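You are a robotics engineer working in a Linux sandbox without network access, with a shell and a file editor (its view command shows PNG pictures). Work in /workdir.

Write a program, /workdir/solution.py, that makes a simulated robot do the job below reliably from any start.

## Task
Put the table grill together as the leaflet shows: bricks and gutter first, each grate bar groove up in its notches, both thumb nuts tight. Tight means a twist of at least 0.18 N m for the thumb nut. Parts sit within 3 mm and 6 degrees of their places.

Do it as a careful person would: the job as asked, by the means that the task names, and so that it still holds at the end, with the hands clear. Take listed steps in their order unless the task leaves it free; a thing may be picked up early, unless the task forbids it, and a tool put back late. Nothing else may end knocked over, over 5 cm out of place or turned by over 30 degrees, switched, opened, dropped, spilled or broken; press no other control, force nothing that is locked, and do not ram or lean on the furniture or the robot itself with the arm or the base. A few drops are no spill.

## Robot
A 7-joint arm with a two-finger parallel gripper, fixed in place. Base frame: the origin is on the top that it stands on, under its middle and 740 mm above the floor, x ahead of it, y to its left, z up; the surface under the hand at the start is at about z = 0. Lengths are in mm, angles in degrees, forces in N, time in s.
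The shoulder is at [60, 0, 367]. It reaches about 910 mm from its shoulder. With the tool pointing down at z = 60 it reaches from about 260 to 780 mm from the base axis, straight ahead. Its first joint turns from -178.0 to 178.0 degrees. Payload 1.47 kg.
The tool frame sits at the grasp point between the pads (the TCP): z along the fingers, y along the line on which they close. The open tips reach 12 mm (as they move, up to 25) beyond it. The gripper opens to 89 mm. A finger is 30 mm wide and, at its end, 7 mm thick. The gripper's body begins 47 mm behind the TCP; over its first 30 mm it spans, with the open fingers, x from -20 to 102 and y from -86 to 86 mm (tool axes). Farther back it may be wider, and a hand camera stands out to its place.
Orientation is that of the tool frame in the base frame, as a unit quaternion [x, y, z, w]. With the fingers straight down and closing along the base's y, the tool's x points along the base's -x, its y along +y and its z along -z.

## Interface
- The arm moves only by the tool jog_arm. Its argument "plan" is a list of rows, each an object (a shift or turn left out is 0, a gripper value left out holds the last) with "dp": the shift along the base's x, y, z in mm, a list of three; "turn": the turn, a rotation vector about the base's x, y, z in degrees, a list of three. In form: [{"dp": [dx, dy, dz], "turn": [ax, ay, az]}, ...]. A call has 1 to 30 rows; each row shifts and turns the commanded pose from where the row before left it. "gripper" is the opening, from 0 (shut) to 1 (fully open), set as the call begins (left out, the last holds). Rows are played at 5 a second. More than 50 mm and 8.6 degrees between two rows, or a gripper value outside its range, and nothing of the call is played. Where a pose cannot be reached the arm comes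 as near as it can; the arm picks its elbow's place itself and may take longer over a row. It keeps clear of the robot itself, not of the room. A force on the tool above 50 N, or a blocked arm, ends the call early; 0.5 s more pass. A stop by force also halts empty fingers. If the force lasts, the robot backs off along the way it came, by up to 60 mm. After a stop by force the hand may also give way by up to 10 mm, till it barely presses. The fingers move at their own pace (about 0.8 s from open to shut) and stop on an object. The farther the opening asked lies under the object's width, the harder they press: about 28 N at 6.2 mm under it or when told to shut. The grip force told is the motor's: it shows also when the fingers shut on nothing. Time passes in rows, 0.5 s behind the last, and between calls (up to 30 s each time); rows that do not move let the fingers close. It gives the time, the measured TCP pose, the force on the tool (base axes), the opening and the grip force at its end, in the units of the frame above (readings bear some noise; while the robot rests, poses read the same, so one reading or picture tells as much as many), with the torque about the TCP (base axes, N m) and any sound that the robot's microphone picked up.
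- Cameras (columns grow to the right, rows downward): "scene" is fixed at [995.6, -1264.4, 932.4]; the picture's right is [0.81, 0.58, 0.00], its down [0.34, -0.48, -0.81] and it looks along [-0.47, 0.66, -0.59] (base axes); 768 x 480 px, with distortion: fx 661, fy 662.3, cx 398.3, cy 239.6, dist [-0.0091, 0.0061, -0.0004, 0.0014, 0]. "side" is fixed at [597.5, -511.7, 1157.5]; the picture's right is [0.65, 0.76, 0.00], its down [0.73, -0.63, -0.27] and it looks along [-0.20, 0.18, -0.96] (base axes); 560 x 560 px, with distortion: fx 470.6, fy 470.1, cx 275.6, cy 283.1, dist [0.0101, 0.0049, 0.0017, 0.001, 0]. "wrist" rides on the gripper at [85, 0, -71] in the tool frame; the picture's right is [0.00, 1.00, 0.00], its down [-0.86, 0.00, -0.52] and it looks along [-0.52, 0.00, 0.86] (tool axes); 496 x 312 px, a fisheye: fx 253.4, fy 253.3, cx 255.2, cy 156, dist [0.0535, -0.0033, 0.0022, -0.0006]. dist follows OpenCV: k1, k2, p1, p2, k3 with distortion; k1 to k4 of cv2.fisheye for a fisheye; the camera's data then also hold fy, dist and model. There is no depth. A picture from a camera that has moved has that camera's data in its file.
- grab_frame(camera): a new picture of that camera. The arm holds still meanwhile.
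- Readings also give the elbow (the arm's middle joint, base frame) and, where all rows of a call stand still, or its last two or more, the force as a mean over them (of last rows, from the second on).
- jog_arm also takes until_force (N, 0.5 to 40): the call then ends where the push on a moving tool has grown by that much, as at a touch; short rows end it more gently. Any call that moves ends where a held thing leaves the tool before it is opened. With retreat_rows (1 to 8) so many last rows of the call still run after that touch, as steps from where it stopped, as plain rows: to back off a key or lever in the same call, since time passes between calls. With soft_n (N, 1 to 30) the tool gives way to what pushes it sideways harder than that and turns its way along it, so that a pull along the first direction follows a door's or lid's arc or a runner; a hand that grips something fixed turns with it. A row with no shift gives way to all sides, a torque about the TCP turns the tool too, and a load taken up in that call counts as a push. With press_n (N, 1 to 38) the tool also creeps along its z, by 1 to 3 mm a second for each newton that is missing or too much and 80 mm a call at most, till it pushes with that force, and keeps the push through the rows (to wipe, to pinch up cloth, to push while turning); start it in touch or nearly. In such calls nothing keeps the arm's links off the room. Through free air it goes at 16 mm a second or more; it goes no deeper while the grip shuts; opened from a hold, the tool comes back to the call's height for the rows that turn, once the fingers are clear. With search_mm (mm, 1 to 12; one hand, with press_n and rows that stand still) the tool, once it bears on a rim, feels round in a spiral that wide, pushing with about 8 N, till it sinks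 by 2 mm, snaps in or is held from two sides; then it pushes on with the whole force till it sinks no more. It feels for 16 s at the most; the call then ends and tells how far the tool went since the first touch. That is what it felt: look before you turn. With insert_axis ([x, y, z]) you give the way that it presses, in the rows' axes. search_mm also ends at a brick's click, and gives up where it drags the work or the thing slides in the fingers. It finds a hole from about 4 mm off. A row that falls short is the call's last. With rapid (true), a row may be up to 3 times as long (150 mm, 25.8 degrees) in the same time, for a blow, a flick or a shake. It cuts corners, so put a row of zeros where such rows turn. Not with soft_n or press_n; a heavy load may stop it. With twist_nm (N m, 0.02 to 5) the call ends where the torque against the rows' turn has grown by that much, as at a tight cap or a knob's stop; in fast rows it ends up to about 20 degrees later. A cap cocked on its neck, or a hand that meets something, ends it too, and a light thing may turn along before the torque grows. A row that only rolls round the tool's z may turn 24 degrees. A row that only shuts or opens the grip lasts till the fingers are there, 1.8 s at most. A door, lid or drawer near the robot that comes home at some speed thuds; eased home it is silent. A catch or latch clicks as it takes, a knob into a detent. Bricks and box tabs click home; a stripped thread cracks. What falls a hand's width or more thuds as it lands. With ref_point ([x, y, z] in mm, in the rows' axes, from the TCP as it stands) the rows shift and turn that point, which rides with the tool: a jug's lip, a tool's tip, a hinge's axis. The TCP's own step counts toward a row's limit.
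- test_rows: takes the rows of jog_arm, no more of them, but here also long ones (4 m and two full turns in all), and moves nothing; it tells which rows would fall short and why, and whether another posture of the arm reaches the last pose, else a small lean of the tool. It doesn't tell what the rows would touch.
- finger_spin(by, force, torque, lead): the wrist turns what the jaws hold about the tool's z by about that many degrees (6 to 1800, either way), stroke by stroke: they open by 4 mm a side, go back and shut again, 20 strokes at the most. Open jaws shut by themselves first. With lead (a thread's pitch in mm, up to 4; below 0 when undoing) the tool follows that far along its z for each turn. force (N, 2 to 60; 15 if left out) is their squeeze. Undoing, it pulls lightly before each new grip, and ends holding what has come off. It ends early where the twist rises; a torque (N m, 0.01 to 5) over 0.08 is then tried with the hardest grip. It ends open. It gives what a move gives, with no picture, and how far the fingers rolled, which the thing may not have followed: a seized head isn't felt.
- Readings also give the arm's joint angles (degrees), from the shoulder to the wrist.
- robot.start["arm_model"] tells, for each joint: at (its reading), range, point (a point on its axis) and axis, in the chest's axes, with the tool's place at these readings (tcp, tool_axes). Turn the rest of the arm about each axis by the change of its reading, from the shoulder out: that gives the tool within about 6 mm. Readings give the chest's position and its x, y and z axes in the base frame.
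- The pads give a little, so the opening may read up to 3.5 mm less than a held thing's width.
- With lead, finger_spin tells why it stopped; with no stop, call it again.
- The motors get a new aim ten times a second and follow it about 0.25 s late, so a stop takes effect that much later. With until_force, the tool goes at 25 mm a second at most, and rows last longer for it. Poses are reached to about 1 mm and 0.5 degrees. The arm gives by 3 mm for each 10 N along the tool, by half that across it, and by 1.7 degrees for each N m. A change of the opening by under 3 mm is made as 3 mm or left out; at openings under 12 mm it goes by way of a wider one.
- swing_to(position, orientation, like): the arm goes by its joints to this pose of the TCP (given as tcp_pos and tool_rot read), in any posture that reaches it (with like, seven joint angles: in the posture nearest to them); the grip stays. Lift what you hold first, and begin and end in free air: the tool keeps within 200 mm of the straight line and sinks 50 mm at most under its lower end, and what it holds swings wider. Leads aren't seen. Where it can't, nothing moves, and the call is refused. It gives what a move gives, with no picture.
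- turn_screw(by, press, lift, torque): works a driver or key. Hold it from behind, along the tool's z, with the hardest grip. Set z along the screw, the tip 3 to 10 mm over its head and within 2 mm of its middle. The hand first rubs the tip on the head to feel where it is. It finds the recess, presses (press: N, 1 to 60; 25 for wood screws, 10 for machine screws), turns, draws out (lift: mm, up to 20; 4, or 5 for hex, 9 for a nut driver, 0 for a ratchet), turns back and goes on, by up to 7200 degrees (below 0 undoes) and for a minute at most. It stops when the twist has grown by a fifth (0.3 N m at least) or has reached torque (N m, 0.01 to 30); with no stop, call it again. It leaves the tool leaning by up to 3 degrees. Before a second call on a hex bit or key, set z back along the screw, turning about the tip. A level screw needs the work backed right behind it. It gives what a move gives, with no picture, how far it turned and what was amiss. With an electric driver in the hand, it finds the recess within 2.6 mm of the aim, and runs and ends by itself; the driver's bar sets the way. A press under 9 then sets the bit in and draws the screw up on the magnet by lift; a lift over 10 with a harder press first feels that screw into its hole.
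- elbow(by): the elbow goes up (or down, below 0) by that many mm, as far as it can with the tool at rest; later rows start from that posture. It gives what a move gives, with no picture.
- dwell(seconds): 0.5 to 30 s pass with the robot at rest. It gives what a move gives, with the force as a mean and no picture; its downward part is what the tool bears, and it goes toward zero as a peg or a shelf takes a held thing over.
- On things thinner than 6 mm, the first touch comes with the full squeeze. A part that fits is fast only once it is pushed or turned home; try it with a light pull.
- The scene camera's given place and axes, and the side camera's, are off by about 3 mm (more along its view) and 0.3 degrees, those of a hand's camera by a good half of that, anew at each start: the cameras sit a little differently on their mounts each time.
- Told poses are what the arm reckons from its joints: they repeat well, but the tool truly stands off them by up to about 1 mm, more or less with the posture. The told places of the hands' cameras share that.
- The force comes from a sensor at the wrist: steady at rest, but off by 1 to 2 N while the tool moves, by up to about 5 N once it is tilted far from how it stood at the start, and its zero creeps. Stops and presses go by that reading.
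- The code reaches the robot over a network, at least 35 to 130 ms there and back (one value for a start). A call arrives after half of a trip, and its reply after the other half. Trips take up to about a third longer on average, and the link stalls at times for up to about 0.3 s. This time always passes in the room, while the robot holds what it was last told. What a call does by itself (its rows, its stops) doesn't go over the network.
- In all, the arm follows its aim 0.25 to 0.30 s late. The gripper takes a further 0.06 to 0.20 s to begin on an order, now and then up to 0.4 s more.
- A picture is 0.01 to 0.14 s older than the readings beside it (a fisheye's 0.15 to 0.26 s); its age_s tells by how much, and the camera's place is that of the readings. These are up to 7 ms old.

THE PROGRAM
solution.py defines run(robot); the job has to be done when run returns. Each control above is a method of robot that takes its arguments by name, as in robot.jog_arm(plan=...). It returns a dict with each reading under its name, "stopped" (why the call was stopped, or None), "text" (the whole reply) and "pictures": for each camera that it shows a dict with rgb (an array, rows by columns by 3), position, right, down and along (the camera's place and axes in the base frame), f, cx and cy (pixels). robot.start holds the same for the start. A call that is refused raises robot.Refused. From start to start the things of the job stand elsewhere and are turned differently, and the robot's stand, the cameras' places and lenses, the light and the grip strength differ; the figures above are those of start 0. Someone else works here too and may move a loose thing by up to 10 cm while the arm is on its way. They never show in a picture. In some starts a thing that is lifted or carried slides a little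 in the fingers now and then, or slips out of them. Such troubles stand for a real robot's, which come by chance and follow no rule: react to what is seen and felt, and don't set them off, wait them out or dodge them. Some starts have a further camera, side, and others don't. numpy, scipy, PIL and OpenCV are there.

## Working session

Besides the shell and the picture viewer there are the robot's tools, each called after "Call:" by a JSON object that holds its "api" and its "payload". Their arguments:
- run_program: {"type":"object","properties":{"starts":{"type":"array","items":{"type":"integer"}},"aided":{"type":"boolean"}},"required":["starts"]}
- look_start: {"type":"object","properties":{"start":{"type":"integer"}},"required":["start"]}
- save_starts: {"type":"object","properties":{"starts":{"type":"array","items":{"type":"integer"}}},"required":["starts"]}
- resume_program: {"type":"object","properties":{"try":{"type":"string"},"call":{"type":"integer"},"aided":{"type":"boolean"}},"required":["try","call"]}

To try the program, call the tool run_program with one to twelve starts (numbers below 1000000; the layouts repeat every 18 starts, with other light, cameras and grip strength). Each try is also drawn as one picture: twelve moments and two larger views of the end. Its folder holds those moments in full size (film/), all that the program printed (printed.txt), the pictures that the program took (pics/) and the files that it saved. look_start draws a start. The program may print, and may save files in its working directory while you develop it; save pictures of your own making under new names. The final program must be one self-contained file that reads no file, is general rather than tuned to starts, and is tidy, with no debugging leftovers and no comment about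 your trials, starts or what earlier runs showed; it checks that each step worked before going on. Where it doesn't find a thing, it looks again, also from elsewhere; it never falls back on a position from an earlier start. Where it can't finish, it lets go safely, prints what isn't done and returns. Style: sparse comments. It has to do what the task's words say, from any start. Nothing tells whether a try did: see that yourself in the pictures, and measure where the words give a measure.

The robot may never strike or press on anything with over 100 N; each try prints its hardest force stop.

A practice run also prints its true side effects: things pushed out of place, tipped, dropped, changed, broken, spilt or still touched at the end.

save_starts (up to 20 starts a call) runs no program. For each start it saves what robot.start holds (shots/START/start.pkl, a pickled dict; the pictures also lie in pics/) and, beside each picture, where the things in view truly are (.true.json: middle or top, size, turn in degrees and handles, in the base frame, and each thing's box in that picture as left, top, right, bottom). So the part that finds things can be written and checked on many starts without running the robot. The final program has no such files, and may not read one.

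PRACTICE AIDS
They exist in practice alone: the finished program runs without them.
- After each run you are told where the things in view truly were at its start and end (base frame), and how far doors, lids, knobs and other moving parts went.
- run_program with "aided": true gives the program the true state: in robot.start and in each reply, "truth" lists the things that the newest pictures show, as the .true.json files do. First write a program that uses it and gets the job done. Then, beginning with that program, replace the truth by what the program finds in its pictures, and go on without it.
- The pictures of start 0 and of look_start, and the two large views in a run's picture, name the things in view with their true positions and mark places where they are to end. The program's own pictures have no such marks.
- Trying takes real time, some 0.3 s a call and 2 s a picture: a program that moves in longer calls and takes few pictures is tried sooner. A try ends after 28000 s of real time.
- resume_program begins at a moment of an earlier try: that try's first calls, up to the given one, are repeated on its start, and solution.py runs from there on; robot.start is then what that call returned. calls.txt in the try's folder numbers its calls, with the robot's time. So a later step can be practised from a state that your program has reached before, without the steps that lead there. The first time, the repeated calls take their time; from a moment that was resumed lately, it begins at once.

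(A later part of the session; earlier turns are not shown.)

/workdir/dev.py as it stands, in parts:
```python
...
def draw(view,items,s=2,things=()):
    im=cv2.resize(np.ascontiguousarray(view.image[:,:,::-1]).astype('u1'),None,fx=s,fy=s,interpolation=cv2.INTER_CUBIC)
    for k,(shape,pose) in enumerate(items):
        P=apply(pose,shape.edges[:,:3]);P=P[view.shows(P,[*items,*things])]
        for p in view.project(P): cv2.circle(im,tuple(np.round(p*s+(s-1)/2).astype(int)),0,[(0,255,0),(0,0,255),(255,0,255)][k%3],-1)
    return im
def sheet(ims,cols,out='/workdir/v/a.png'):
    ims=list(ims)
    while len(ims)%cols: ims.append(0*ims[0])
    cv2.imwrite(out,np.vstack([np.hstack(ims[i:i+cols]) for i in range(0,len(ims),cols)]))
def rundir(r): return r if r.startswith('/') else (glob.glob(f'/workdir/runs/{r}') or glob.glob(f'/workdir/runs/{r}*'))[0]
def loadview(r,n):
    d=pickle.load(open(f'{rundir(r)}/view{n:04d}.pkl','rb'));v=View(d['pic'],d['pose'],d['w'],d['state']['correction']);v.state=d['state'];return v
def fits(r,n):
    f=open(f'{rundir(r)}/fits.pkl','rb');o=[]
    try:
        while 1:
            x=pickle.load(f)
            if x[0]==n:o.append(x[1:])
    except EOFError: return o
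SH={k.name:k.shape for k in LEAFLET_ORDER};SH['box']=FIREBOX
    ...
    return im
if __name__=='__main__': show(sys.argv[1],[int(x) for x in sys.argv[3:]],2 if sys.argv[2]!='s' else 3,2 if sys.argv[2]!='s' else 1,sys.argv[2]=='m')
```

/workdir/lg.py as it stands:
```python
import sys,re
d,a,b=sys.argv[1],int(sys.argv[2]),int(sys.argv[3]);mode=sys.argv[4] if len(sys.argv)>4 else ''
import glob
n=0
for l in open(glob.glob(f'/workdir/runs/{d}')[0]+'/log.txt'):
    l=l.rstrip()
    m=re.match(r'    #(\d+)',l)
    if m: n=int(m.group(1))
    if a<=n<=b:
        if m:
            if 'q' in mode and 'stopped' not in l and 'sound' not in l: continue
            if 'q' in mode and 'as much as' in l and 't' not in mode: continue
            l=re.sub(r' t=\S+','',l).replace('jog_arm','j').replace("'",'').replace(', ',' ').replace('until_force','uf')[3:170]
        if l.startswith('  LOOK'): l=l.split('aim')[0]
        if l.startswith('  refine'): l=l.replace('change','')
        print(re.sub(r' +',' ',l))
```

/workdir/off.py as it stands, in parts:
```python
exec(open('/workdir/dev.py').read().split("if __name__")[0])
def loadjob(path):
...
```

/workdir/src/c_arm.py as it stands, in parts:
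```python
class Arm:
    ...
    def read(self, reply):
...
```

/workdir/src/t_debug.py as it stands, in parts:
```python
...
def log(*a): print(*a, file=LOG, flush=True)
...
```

View /workdir/v/a.png

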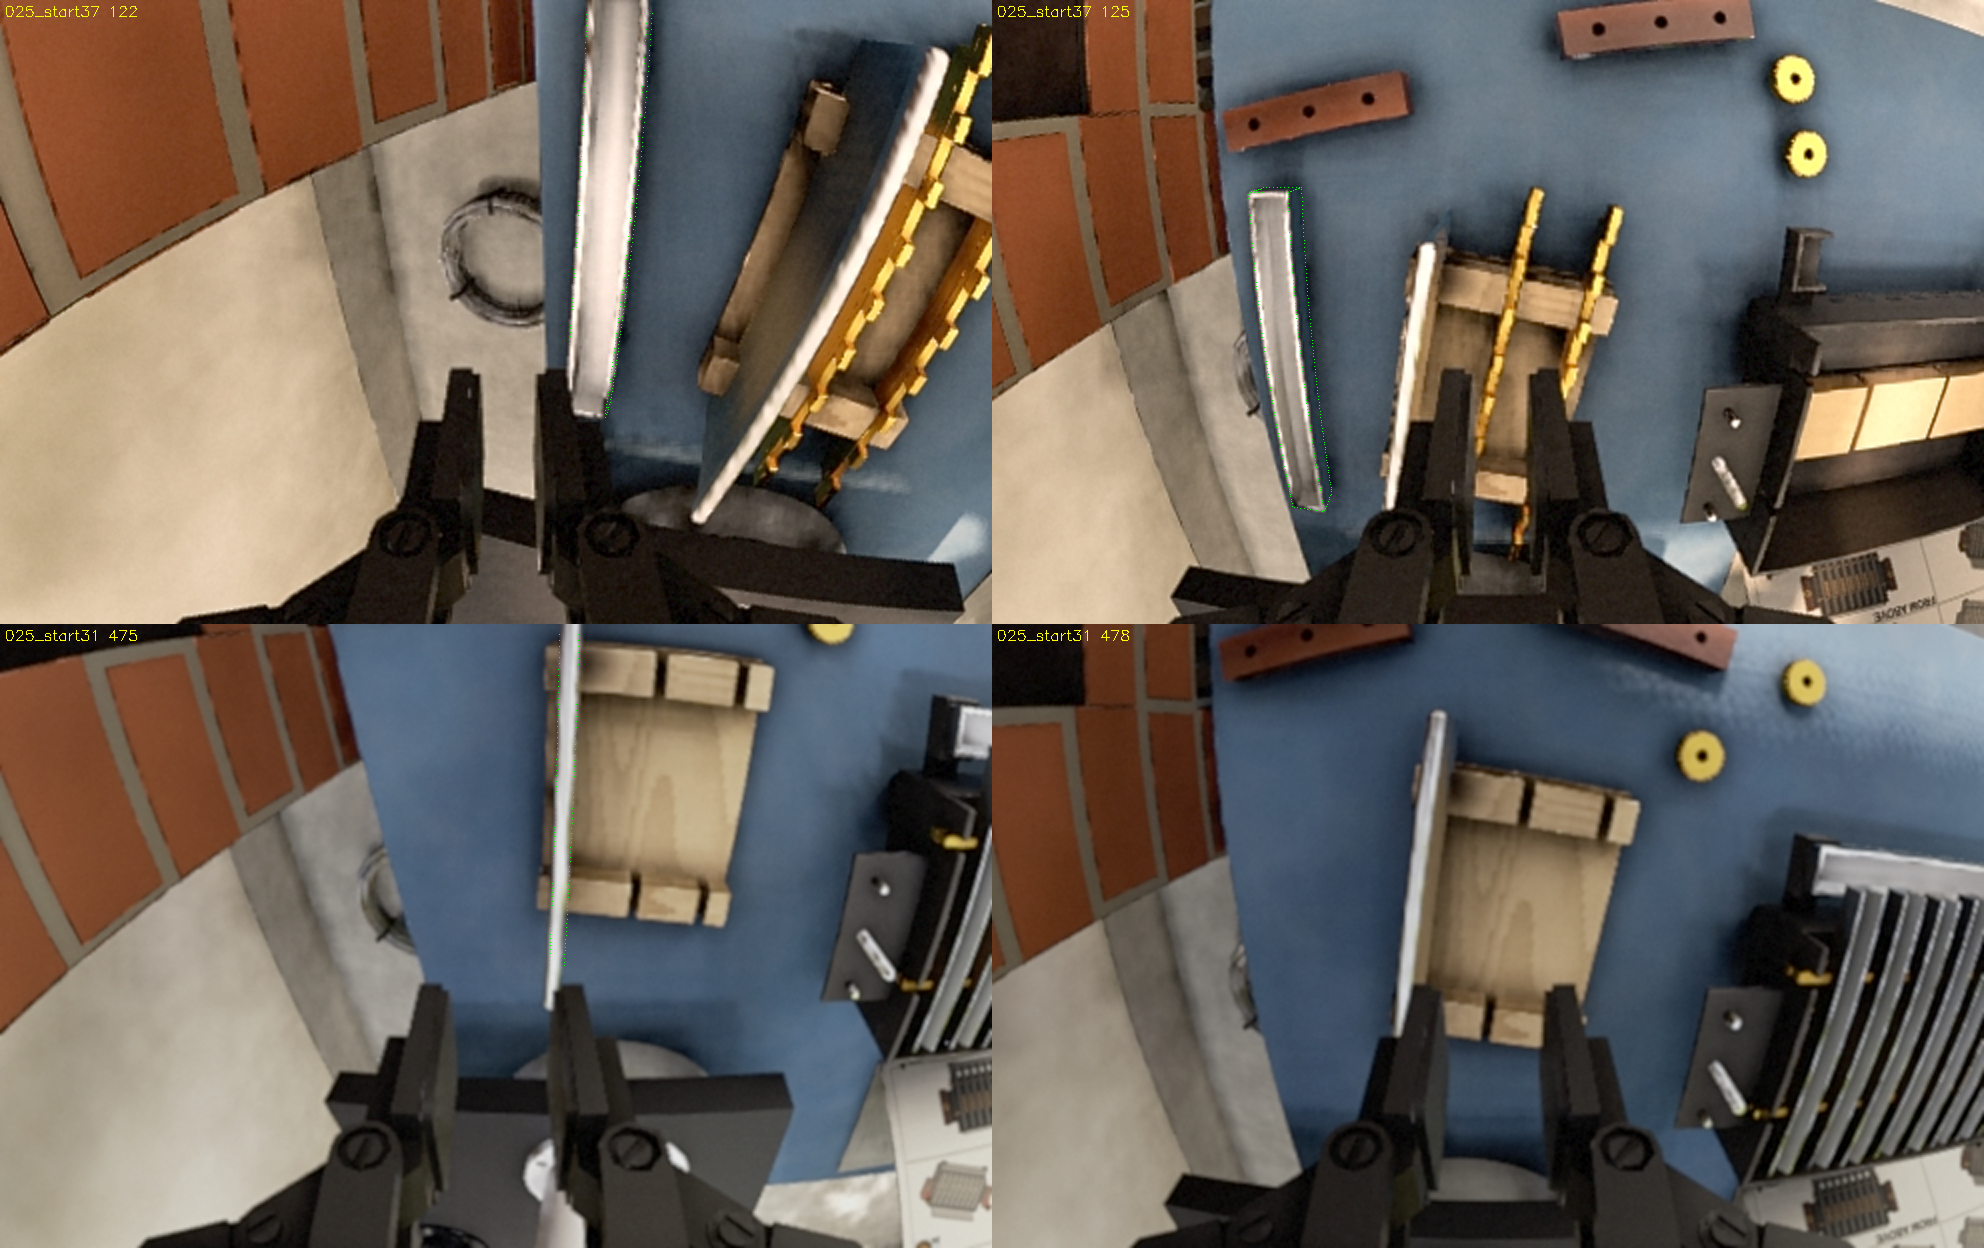

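```bash
cd /workdir && python lg.py 025_start32 128 162 | grep -v "search\|^ LOOK" | cut -c1-175 | head -60
```

```text
 #128 j 3 {} p=[261.4 -212.0 90.2] w=61.6/0.0 F=[0.2 0.0 0.0] M=[-0.03 0.04 -0.01]
 #129 j 4 {} p=[261.7 -211.6 191.0] w=61.6/0.1 F=[0.3 -0.4 0.4] M=[0.04 0.04 -0.01]
 #130 j 2 {} p=[261.8 -211.7 190.9] w=61.6/0.0 F=[0.2 0.0 0.4] M=[-0.01 0.04 -0.01]
 refine firebrick share 0.98 [ 0.89 -0.34 0.52 -0.01 0.02 -0.11] at [ 260.69 -214.56 29.85] -91.60
 SEATED True
DONE firebrick call 131 real 251
 plan fat gutter grip 3 take psi 1 give psi -91
 #132 j 3 {gripper: 0.1463963963963964} p=[261.8 -211.7 190.8] w=12.9/0.0 F=[0.1 -0.3 0.2] M=[0.03 0.01 0.0]
 #133 swing_to 0 {} p=[305.1 100.3 188.5] w=12.9/0.1 F=[0.2 -0.2 0.2] M=[0.0 0.04 0.03]
 #134 j 2 {} p=[304.8 100.2 188.5] w=12.9/0.0 F=[0.0 0.0 0.2] M=[-0.02 0.01 -0.01]
 refine fat gutter share 0.94 [-0.36 -0.14 0. -0. -0. -0.01] at [283.99 88.15 0. ] 0.69
 slide 0.00
 refine fat gutter share 0.94 [-0. 0.01 0. -0. -0. -0.01] at [283.99 88.15 0. ] 0.69
 #136 j 26 {uf: 8} p=[284.1 99.8 63.7] w=12.9/0.1 F=[0.1 0.1 0.3] M=[-0.03 0.02 0.0]
 #137 j 2 {} p=[284.2 100.0 64.0] w=12.9/0.1 F=[0.1 0.2 0.5] M=[-0.03 0.02 0.0]
 refine fat gutter share 0.40 [ 1.23 0.12 -0. -0. -0. 0.16] at [285.22 88.29 0. ] 0.84
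 slide -4.00
 refine fat gutter share 0.01 [-0.01 0.06 0. -0. -0. 0.06] at [281.21 88.3 0. ] 0.90
 THERE fat gutter False
 #139 j 3 {gripper: 0.14527027027027029} p=[284.2 100.0 63.9] w=12.9/0.0 F=[-0.1 -0.2 0.3] M=[0.02 -0.01 -0.01]
 #140 j 1 {} p=[284.2 100.0 63.9] w=12.9/0.1 F=[0.0 0.0 0.2] M=[-0.01 0.01 0.0]
 #141 j 5 {} p=[305.0 100.0 189.4] w=12.9/0.1 F=[0.2 0.0 0.4] M=[-0.04 0.03 0.0]
 HELD False
 plan fat gutter grip 3 take psi 1 give psi -91
 #142 j 3 {gripper: 0.1463963963963964} p=[304.8 100.2 188.6] w=12.9/0.1 F=[0.4 -0.1 0.3] M=[-0.01 0.06 0.01]
 #143 swing_to 0 {} p=[304.9 100.3 188.6] w=12.9/0.0 F=[-0.1 0.2 0.1] M=[-0.04 0.0 -0.01]
 #144 j 2 {} p=[305.0 100.3 188.7] w=12.9/0.0 F=[0.0 0.0 0.3] M=[-0.03 0.0 -0.01]
 refine fat gutter share 0.87 [ 0.22 -1.35 0. -0. -0. -0.01] at [284.22 88.8 0. ] 0.67
 slide 1.00
 refine fat gutter share 0.87 [-0.94 -0.01 0. -0. -0. -0. ] at [284.29 88.8 0. ] 0.67
 #146 j 26 {uf: 8} p=[284.4 100.1 64.1] w=12.9/0.1 F=[-0.1 0.1 0.3] M=[-0.03 -0.01 0.0]
 #147 j 2 {} p=[284.3 99.8 63.9] w=12.9/0.0 F=[0.0 0.1 0.4] M=[-0.03 0.0 0.01]
 refine fat gutter share 0.43 [ 1.77 0.21 -0. 0. -0. 0.43] at [286.05 89.03 0. ] 1.10
 slide -2.00
 refine fat gutter share 0.39 [ 0.48 0.02 -0. -0. -0. -0.01] at [284.53 89.01 0. ] 1.10
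 THERE fat gutter True
 #149 j 10 {uf: 5} p=[285.0 100.6 43.7] w=12.9/0.0 F=[3.1 2.2 0.5] M=[-0.26 0.29 -0.04] stopped in row 10: the force on the tool passed its limit at 83 N (the stops so
 #150 j 3 {gripper: 0.14527027027027029} p=[283.5 99.7 40.1] w=12.9/0.0 F=[0.3 0.0 0.4] M=[-0.02 0.04 0.0] stops so far=1 the hardest at 83 N
 #151 j 1 {} p=[283.0 99.2 60.0] w=12.9/0.1 F=[0.1 -0.3 0.3] M=[0.03 0.01 -0.01] stops so far=1 the hardest at 83 N
 #152 j 5 {} p=[303.5 99.5 185.1] w=12.9/0.1 F=[0.1 0.2 0.0] M=[-0.03 0.03 0.01] stops so far=1 the hardest at 83 N
 HELD False
 plan fat gutter grip 3 take psi 1 give psi -91
 #153 j 3 {gripper: 0.1463963963963964} p=[303.8 99.5 185.0] w=12.9/0.1 F=[0.1 0.0 0.3] M=[-0.02 0.03 0.0] stops so far=1 the hardest at 83 N
 #154 swing_to 0 {} p=[304.9 100.6 188.6] w=12.9/0.1 F=[0.2 0.0 0.3] M=[-0.02 0.04 0.01] stops so far=1 the hardest at 83 N
 #155 j 2 {} p=[304.8 100.6 188.5] w=12.9/0.0 F=[0.0 -0.2 0.2] M=[0.01 0.01 0.0] stops so far=1 the hardest at 83 N
 refine fat gutter share 0.80 [-0.44 -0.43 0. -0. -0. -0. ] at [283.85 88.37 0. ] 0.67
 slide 0.00
 refine fat gutter share 0.80 [ 0.01 0. 0. -0. -0. 0. ] at [283.86 88.37 0. ] 0.67
 #157 j 26 {uf: 8} p=[284.5 100.8 63.8] w=12.9/0.0 F=[-0.1 0.0 0.6] M=[-0.01 -0.01 0.0] stops so far=1 the hardest at 83 N
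 #158 j 2 {} p=[284.2 100.7 63.8] w=12.9/0.0 F=[-0.2 0.3 0.6] M=[-0.06 -0.02 0.0] stops so far=1 the hardest at 83 N
 refine fat gutter share 0.50 [ 0.74 0.14 -0. 0. -0. -0.2 ] at [284.59 88.52 0. ] 0.47
 slide -1.00
 refine fat gutter share 0.51 [ 0.52 0. -0. 0. -0. 0. ] at [284.11 88.52 0. ] 0.48
 THERE fat gutter True
 #160 j 10 {uf: 5} p=[284.3 100.9 40.4] w=12.9/0.0 F=[-1.8 -0.2 7.5] M=[-0.17 0.0 -0.02] stopped in row 10: the force on the tool passed its limit at 50 N (the stops s
 #161 j 3 {gripper: 0.14527027027027029} p=[284.3 100.9 40.4] w=12.9/0.1 F=[-0.3 -0.3 1.1] M=[0.0 -0.02 0.0] stops so far=2 the hardest at 83 N
 #162 j 1 {} p=[284.3 101.1 63.2] w=12.9/0.1 F=[0.1 0.1 0.3] M=[-0.03 0.03 -0.01] stops so far=2 the hardest at 83 N
```

```bash
cd /workdir && grep -h -B4 "THERE.*False" runs/025_*/log.txt | grep -v "^    #\|^--\|LOOK\|slide" | cut -c1-90 | awk '/THERE/{print prev; next}{prev=$0}'
```

```text
  refine firebrick share 0.00 change [-0.25  0.96 -0.   -0.   -0.    0.1 ] at [ 470.43 -28
  refine fat gutter share 0.02 change [ 0.4  0.   0.  -0.  -0.  -0. ] at [272.32 117.39   
  refine notched rail share 0.11 change [-0.73 -2.36  0.    0.   -0.   -0.05] at [326.49 -
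  refine firebrick share 0.00 change [ 0.  0.  0.  0. -0. -0.] at [ 463.13 -290.97    0.  
  refine fat gutter share 0.01 change [-0.01  0.06  0.   -0.   -0.    0.06] at [281.21  88
  refine fat gutter share 0.27 change [-0.06 -0.01 -0.    0.    0.    0.  ] at [345.44  48
  refine fat gutter share 0.03 change [-0.21 -0.   -0.    0.    0.    0.01] at [ 349.98 -3
  refine firebrick share 0.00 change [-2.07 -0.71  0.    0.    0.    1.01] at [ 486.85 -28
  refine fat gutter share 0.05 change [ 0.54  0.   -0.   -0.    0.    0.  ] at [271.04  98
  refine wind shield share 0.76 change [ 1.4   0.01 -0.    0.   -0.    0.  ] at [ 153.01 -
  refine fat gutter share 0.27 change [-0.03 -0.   -0.    0.    0.   -0.  ] at [301.62  93
  refine wind shield share 0.57 change [ 1.99  0.03 -0.   -0.   -0.   -0.04] at [285.74  2
  refine notched rail share 0.17 change [ 0.58  0.15 -0.   -0.   -0.   -0.07] at [297.86 -
  refine wind shield share 0.56 change [ 1.92 -0.03 -0.   -0.   -0.    0.05] at [288.6   1
  refine fat gutter share 0.04 change [ 0.19  0.01 -0.    0.    0.    0.02] at [337.47  99
  refine grate bar share 0.15 change [ 0.19  0.   -0.   -0.   -0.    0.02] at [ 375.45 -63
  refine grate bar share 0.07 change [-0.08 -0.01 -0.   -0.   -0.   -0.  ] at [ 297.89 -59
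  refine grate bar share 0.07 change [-0.87 -0.    0.   -0.    0.    0.01] at [ 300.48 -19
  refine fat gutter share 0.03 change [ 0.14  0.   -0.    0.    0.   -0.  ] at [300.8  104
```

```bash
cd /workdir && cat > tr.py <<'E'
import sys,re,glob
import numpy as np
def nums(s): return np.array([float(x) for x in re.findall(r'-?\d+\.?\d*(?:e-?\d+)?',s)])
for d in sorted(glob.glob(f'/workdir/runs/{sys.argv[1]}*')):
    L=open(d+'/log.txt').read().split('\n');T=[];name=''
    for i,l in enumerate(L):
        if l.startswith('  INHAND'): name=l.split()[2 if 'handle' not in l and 'firebrick' not in l else 1]; ih=L[i-1]; T=[]
        if l.startswith('  box off'): bo=nums(l)
        if l.startswith('  plan'): pl=nums(l)
        if l.startswith('  TRY'): T.append(nums(l))
        if l.startswith('  LOWER') and len(T)>=int(sys.argv[2]):
            print(d[-2:],name,len(T),l.split()[1],'plan',pl.astype(int),'inhand',nums(ih)[:4],'box',bo,'first',T[0][:3].round(1),'last',T[-1][:3].round(1));T=[]
E
python tr.py 025 6
```

```text
34 rail 9 True plan [  0 -91 175] inhand [ 0.76 -0.54  0.07  0.76] box [-0.18  0.06 -0.05] first [ 0.2  0.1 20.8] last [ 0.1 -0.3  0.2]
34 rail 15 True plan [  0 -91 175] inhand [ 0.77 -1.04  0.03  0.35] box [ 0.08 -0.31  0.01] first [ 0.1  0.3 20.9] last [-0.8 -0.2 -0.4]
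35 shield 15 True plan [  0   2 -85] inhand [ 0.02 -0.    0.14  0.2 ] box [-0.07  0.36  0.03] first [-0.3  0.1 34.8] last [ 2.2 -0.9  1.1]
35 handle 21 False plan [   0  -96 -175] inhand [ 0.97 -0.22  0.45 -0.34] box [0. 0. 0.] first [-0.2 -0.2 40.1] last [-1.3 -0.1 39.9]
35 handle 21 False plan [   0  -96 -175] inhand [ 0.94  0.05  0.39 -0.08] box [0.14 0.18 0.08] first [-0.1 -0.2 40. ] last [-1.4 -0.4 39.4]
35 handle 19 True plan [   0  -96 -175] inhand [ 0.97 -0.14  0.36 -0.33] box [0. 0. 0.] first [ 0.2 -0.  40.2] last [ 0.6 -2.3 -0.1]
35 nut 21 False plan [   0 -180  125] inhand [ 0.6  -0.59  0.11 -0.08] box [-0.04  1.07  0.02] first [-0.  -0.2 16. ] last [-1.6 -0.2 15.6]
35 nut 10 True plan [   0 -180  125] inhand [ 0.77 -0.66  0.12 -0.07] box [ 0.06 -0.91  0.08] first [ 0.2  0.  15.6] last [-0.  -1.5  6. ]
38 shield 21 False plan [  0   6 -96] inhand [ 0.02 -0.    0.01  0.16] box [-0.08  0.27  0.04] first [-1.  -0.4 34.7] last [-1.9 -0.6 34.1]
38 shield 21 False plan [  0   7 -96] inhand [ 0.02 -0.   -0.03  0.17] box [-0.58  0.31  0.06] first [-0.7 -0.4 33.8] last [-1.6 -0.4 32.9]
38 shield 8 True plan [  0   7 -96] inhand [ 0.02 -0.   -0.    0.22] box [-0.2   0.2   0.05] first [-0.5 -0.4 34.8] last [1.4 0.  0. ]
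38 nut 10 True plan [   0 -180  174] inhand [ 0.87 -1.12 -0.12 -0.07] box [ 0.14 -0.04 -0.08] first [-0.4  0.4 15.9] last [ 0.5 -1.6  6.1]
40 gutter 13 True plan [  3   1 -85] inhand [ 0.07 -0.   -0.12  0.54] box [-0.09 -0.33 -0.17] first [-0.7  0.1 11. ] last [ 0.9 -1.3  0.9]
40 rail 6 True plan [   0  -86 -175] inhand [ 0.7  -0.73  0.3   0.6 ] box [ 0.15 -0.25  0.11] first [ 0.1 -0.2 21.6] last [ 0.9 -0.9 -0.5]
40 rail 9 True plan [   0  -86 -175] inhand [ 0.76 -1.58  0.02  0.5 ] box [ 0.1  -0.25  0.04] first [ 0.3 -0.2 20. ] last [ 0.2 -0.7 -0.2]
40 bar 20 True plan [  0 -99   5] inhand [ 0.   -0.    0.22  0.23] box [ 0.22  0.19 -0.21] first [-0.1  0.   4.8] last [-3.2 -1.6  2.3]
41 rail 7 True plan [ 0 96 -5] inhand [ 0.72 -0.95 -0.01  0.51] box [-0.45  0.1  -0.08] first [ 0.2  0.7 20.5] last [-0.2  0.8 -0.5]
```

```bash
cd /workdir && rm -f v/a.png; python - <<'E'
exec(open('/workdir/dev.py').read().split("if __name__")[0])
import re
L=open(rundir('025_start35')+'/log.txt').read().split('\n');ns=[]
for i,l in enumerate(L):
    if l.startswith('  LOOK'): n=int(l.split()[1])
    if 'INHAND handle' in l or 'INHAND thumb' in l: ns.append(n);print(n,*[x[2:130] for x in L[i+1:i+8] if 'refine box' in x or 'search' in x],sep='\n  ')
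ims=[]
for n in (ns[1],ns[4]):
    r='025_start35';v=loadview(r,n);im=draw(v,[(SH[k],q) for k,p,q in fits(r,n)][:2],2);cv2.putText(im,f'{r} {n}',(4,16),0,0.5,(0,255,255),1);ims.append(im)
sheet(ims,2)
E
grep -h "PREPARED" runs/025_start35/log.txt
```

```text
440
  refine box share 0.82 change [ 0.18  0.59  0.   -0.    0.   -0.05] at [ 253.8  -309.91   -0.02] 95.03
463
  refine box share 0.36 change [ 0.07 -0.14  0.    0.   -0.   -0.04] at [ 254.54 -309.95   -0.02] 95.03
  search box [0.11]
  search box [0.24]
  refine box share 0.57 change [ 0.06  3.01  0.   -0.   -0.   -0.02] at [ 251.54 -310.15   -0.02] 95.02
  refine box share 0.33 change [-0.66 -1.36 -0.    0.   -0.    0.74] at [ 275.84 -306.49   -0.02] 99.02
  refine box share 0.13 change [ 0.3  -1.11  0.   -0.    0.    0.35] at [ 287.52 -199.76   -0.02] 89.17
549
  refine box share 0.60 change [ 0.14  0.18 -0.   -0.   -0.    0.08] at [ 251.35 -310.03   -0.02] 95.10
635
  refine box share 0.45 change [-0.02 -0.05  0.    0.   -0.   -0.  ] at [ 251.6  -310.17   -0.02] 95.01
  search box [0.1]
  search box [0.24]
  refine box share 0.42 change [-0.   -0.03  0.   -0.   -0.    0.  ] at [ 251.62 -310.17   -0.02] 95.01
  refine box share 0.42 change [-0.34 -0.49  0.   -0.   -0.    0.03] at [ 272.05 -308.45   -0.02] 95.04
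  refine box share 0.26 change [-0.39  0.49 -0.    0.   -0.   -0.69] at [ 271.08 -216.58   -0.02] 93.55
710
  refine box share 0.59 change [-0.04  1.07 -0.   -0.   -0.    0.02] at [ 250.53 -310.31   -0.02] 95.04
796
  refine box share 0.78 change [ 0.06 -0.91 -0.    0.   -0.    0.08] at [ 252.5  -310.03   -0.02] 95.10
847
  refine box share 0.45 change [-0.29 -0.52 -0.   -0.    0.    0.04] at [ 252.14 -310.42   -0.02] 95.06
  search box [0.22]
  search box [0.22]
  refine box share 0.70 change [-0.08 -2.33  0.    0.   -0.    0.06] at [ 254.47 -310.3    -0.02] 95.11
  refine box share 0.27 change [ 0.69  1.14  0.    0.   -0.    0.21] at [ 240.49 -325.42   -0.02] 87.23
  refine box share 0.32 change [ 0.3   0.59  0.    0.   -0.    0.49] at [ 241.02 -325.84   -0.02] 87.69
PREPARED call 24 [ 0.37 -1.16 -2.34  0.06  0.02 -0.16] [0, 0, 0, 0, 0, 0, 0]
```

View /workdir/v/a.png

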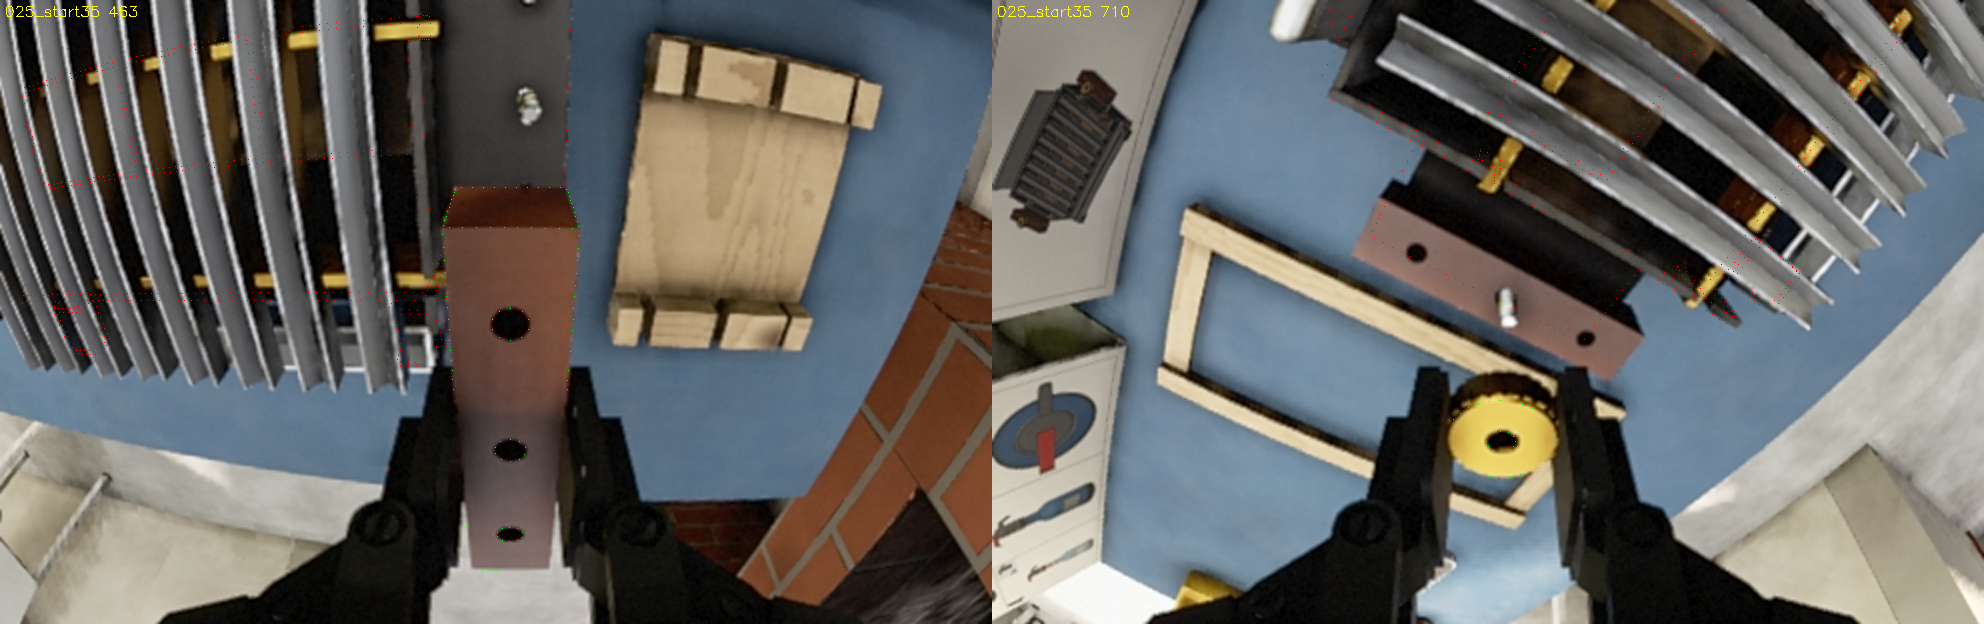

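```bash
cd /workdir && python lg.py 025_start30 90 104 | cut -c1-120 | head -24; python lg.py 025_start40 455 560 q | grep -v "TRY\|slide\|search" | cut -c1-110 | head -40
```

```text
 #91 j 3 {gripper: 0.15202702702702703} p=[232.7 -288.5 192.2] w=13.3/0.1 F=[-0.1 0.5 -0.6] M=[-0.07 -0.02 0.0]
 #92 swing_to 0 {} p=[333.2 34.7 223.6] w=13.3/0.2 F=[-0.2 0.6 -0.7] M=[-0.04 -0.04 0.0]
 #93 j 30 {uf: 8} p=[333.5 34.9 79.0] w=13.3/0.0 F=[-0.1 0.6 -0.3] M=[-0.09 0.0 0.0]
 #94 j 2 {uf: 8} p=[332.8 34.1 69.8] w=13.3/0.1 F=[-0.3 0.3 -0.5] M=[-0.05 -0.04 0.0]
 #95 j 14 {uf: 5} p=[332.8 34.4 29.4] w=13.3/0.1 F=[-0.4 0.8 -0.3] M=[-0.13 -0.05 0.0]
 #96 j 3 {gripper: 0.0} p=[332.7 34.4 29.3] w=2.7/24.9 F=[-0.6 0.4 -0.3] M=[-0.07 -0.11 0.0]
 #97 j 17 {uf: 8} p=[382.4 34.6 30.4] w=2.7/25.2 F=[-0.2 0.6 -0.6] M=[-0.1 -0.07 0.0]
 #98 j 3 {gripper: 0.15202702702702703} p=[382.5 34.6 31.5] w=13.9/0.0 F=[-0.2 0.5 -0.7] M=[-0.08 -0.03 0.0]
 #99 j 2 {} p=[382.5 34.5 71.0] w=13.9/0.0 F=[-0.2 0.6 -0.5] M=[-0.09 -0.03 0.0]
 #100 j 6 {} p=[332.9 34.8 226.2] w=13.9/0.1 F=[-0.2 0.9 -0.1] M=[-0.11 -0.04 -0.01]
DRAWN fat gutter
 plan fat gutter grip 4 take psi -1 give psi -79
 #101 j 3 {gripper: 0.1463963963963964} p=[332.6 34.6 225.2] w=13.9/0.1 F=[-0.1 0.9 -0.4] M=[-0.1 -0.01 -0.01]
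 #102 swing_to 0 {} p=[304.7 38.1 188.9] w=13.9/0.1 F=[-0.2 0.8 -0.3] M=[-0.1 -0.02 0.0]
 #103 j 2 {} p=[304.7 38.2 189.0] w=13.9/0.0 F=[-0.1 0.8 -0.3] M=[-0.12 -0.02 0.0]
 LOOK 104 
 search fat gutter [0.95]
 refine fat gutter share 0.01 [-0. 2.7 -0. 0. 0. 0.21] at [312.24 47.31 -0. ] -0.91
 slide 34.00
 refine fat gutter share 0.82 [ 1.48 -0. -0. 0. -0. -0.01] at [347.72 46.74 -0. ] -0.91
 plan fat gutter grip 0 take psi -1 give psi 101
 LOOK 457 
 refine grate bar share 0.86 [-0.46 0.26 -0. -0. 0. 0.09] at [ 272.88 -592.52 12. ] -100.66
 refine grate bar share 0.71 [ 0.58 -0. -0. 0. -0. 0. ] at [ 272.96 -592.11 12. ] -100.66
 THERE grate bar True
 #461 j 4 {} p=[272.3 -592.3 185.8] w=0.0/18.5 F=[0.4 0.1 -0.4] M=[-0.02 0.05 0.01] stopped in row 4: the held
FELL 461 grate bar from [ 272. -592. 152.] home [ 273. -593. 12.] ([296.0, -592.0, 20.0], 158.0, 90)
 plan grate bar grip 0 take psi -101 give psi 5
 LOOK 470 
 refine grate bar share 0.37 [ 0.2 0.38 -0. 0. 0. 1.32] at [ 292.58 -612.41 12. ] -95.23
 refine grate bar share 0.42 [-0.2 0.84 0. 0. 0. -0.55] at [ 290.07 -649.13 12. ] -95.78
 refine grate bar share 0.59 [-3.81 1.89 0. -0. 0. -0.79] at [ 264.78 -570.76 12. ] -101.34
 refine grate bar share 0.08 [-0.07 -0. 0. -0. -0. -0.01] at [ 253. -629.52 12. ] -101.35
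 refine grate bar share 0.49 [-4.24 0.04 0. 0. 0. 0.45] at [ 281.19 -574.03 12. ] -102.10
 refine grate bar share 0.07 [ 0.28 0.06 0. -0. 0. -0.04] at [ 275.74 -599.74 12. ] -102.14
 refine grate bar share 0.74 [-2.41 -0.1 -0. 0. 0. -0.09] at [ 298.49 -593.76 12. ] -98.84
 refine grate bar share 0.74 [-0.97 -0.03 -0. 0. 0. -0.02] at [ 298.46 -593.78 12. ] -98.86
 refine grate bar share 0.50 [ 1.24 0.32 0. -0. -0. -0.01] at [ 388.95 -682.25 12. ] 169.44
 refine grate bar share 0.50 [ 0.03 -0. 0. -0. -0. -0. ] at [ 388.92 -682.25 12. ] 169.44
 refine grate bar share 0.68 [ 0.72 -0.2 -0. 0. 0. -0.13] at [ 391.55 -559.84 12. ] 169.32
 refine grate bar share 0.59 [ 1.33 -0. -0. 0. 0. 0.02] at [ 408.92 -563.11 12. ] 169.35
 refine grate bar share 0.65 [ 2.01 0.11 0. -0. 0. -0.1 ] at [ 160.28 -570.17 12. ] -91.65
 refine grate bar share 0.12 [ 1.2 -0.04 -0. 0. 0. 0.04] at [ 161.93 -511.39 12. ] -91.60
 plan grate bar grip 0 take psi -99 give psi 5
 LOOK 474 
 refine grate bar share 0.74 [-0.03 -0.36 -0. -0. 0. -0.16] at [ 298.12 -593.7 12. ] -99.02
 refine grate bar share 0.74 [-0.97 0. 0. -0. 0. -0. ] at [ 298.11 -593.73 12. ] -99.02
 refine grate bar share 0.54 [ 0.34 0.45 -0. -0. 0. 1.48] at [ 282.82 -574.21 12. ] -101.38
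 refine grate bar share 0.02 [ 0.26 -0.02 -0. -0. 0. -0.03] at [ 279.6 -590.14 12. ] -101.42
 LOOK 477 
 refine grate bar share 0.07 [ 1.15 0.11 -0. -0. -0. -0.06] at [ 298.04 -594.89 12. ] -99.08
 refine grate bar share 0.07 [-0.08 -0.01 -0. -0. -0. -0. ] at [ 297.89 -595.79 12. ] -99.08
 THERE grate bar False
 HELD False
 plan grate bar grip 0 take psi -99 give psi 5
 LOOK 484 
 refine grate bar share 0.77 [-1.88 -0.16 0. -0. 0. -0.07] at [ 298.25 -593.84 12. ] -99.09
 refine grate bar share 0.77 [-0.98 -0.01 0. -0. 0. 0. ] at [ 298.24 -593.86 12. ] -99.09
 LOOK 487 
 refine grate bar share 0.00 [ 0.1 1.07 -0. -0. -0. -0.51] at [ 299.29 -594.13 12. ] -99.60
 refine grate bar share 0.00 [ 0.04 0.07 -0. -0. -0. -0.03] at [ 299.18 -595.17 12. ] -99.63
```

```bash
cd /workdir && rm -f v/a.png; grep -n "INHAND grate" -B3 runs/025_start40/log.txt | grep LOOK | awk '{print $3}' | tr '\n' ' '; python - <<'E'
exec(open('/workdir/dev.py').read().split("if __name__")[0])
import re
L=open(rundir('025_start40')+'/log.txt').read().split('\n');ns=[]
for i,l in enumerate(L):
    if l.startswith('  LOOK'): n=int(l.split()[1])
    if 'INHAND grate' in l: ns.append(n)
ims=[]
for n in (454,457,ns[-2],474,487,ns[-1]):
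    r='025_start40';v=loadview(r,n);im=draw(v,[],2)[:, 200:800].copy();cv2.putText(im,f'{r} {n}',(4,16),0,0.5,(0,255,255),1);ims.append(im)
sheet(ims,3)
E
```

```text
297 319 341 363 395 420 442 494 
```

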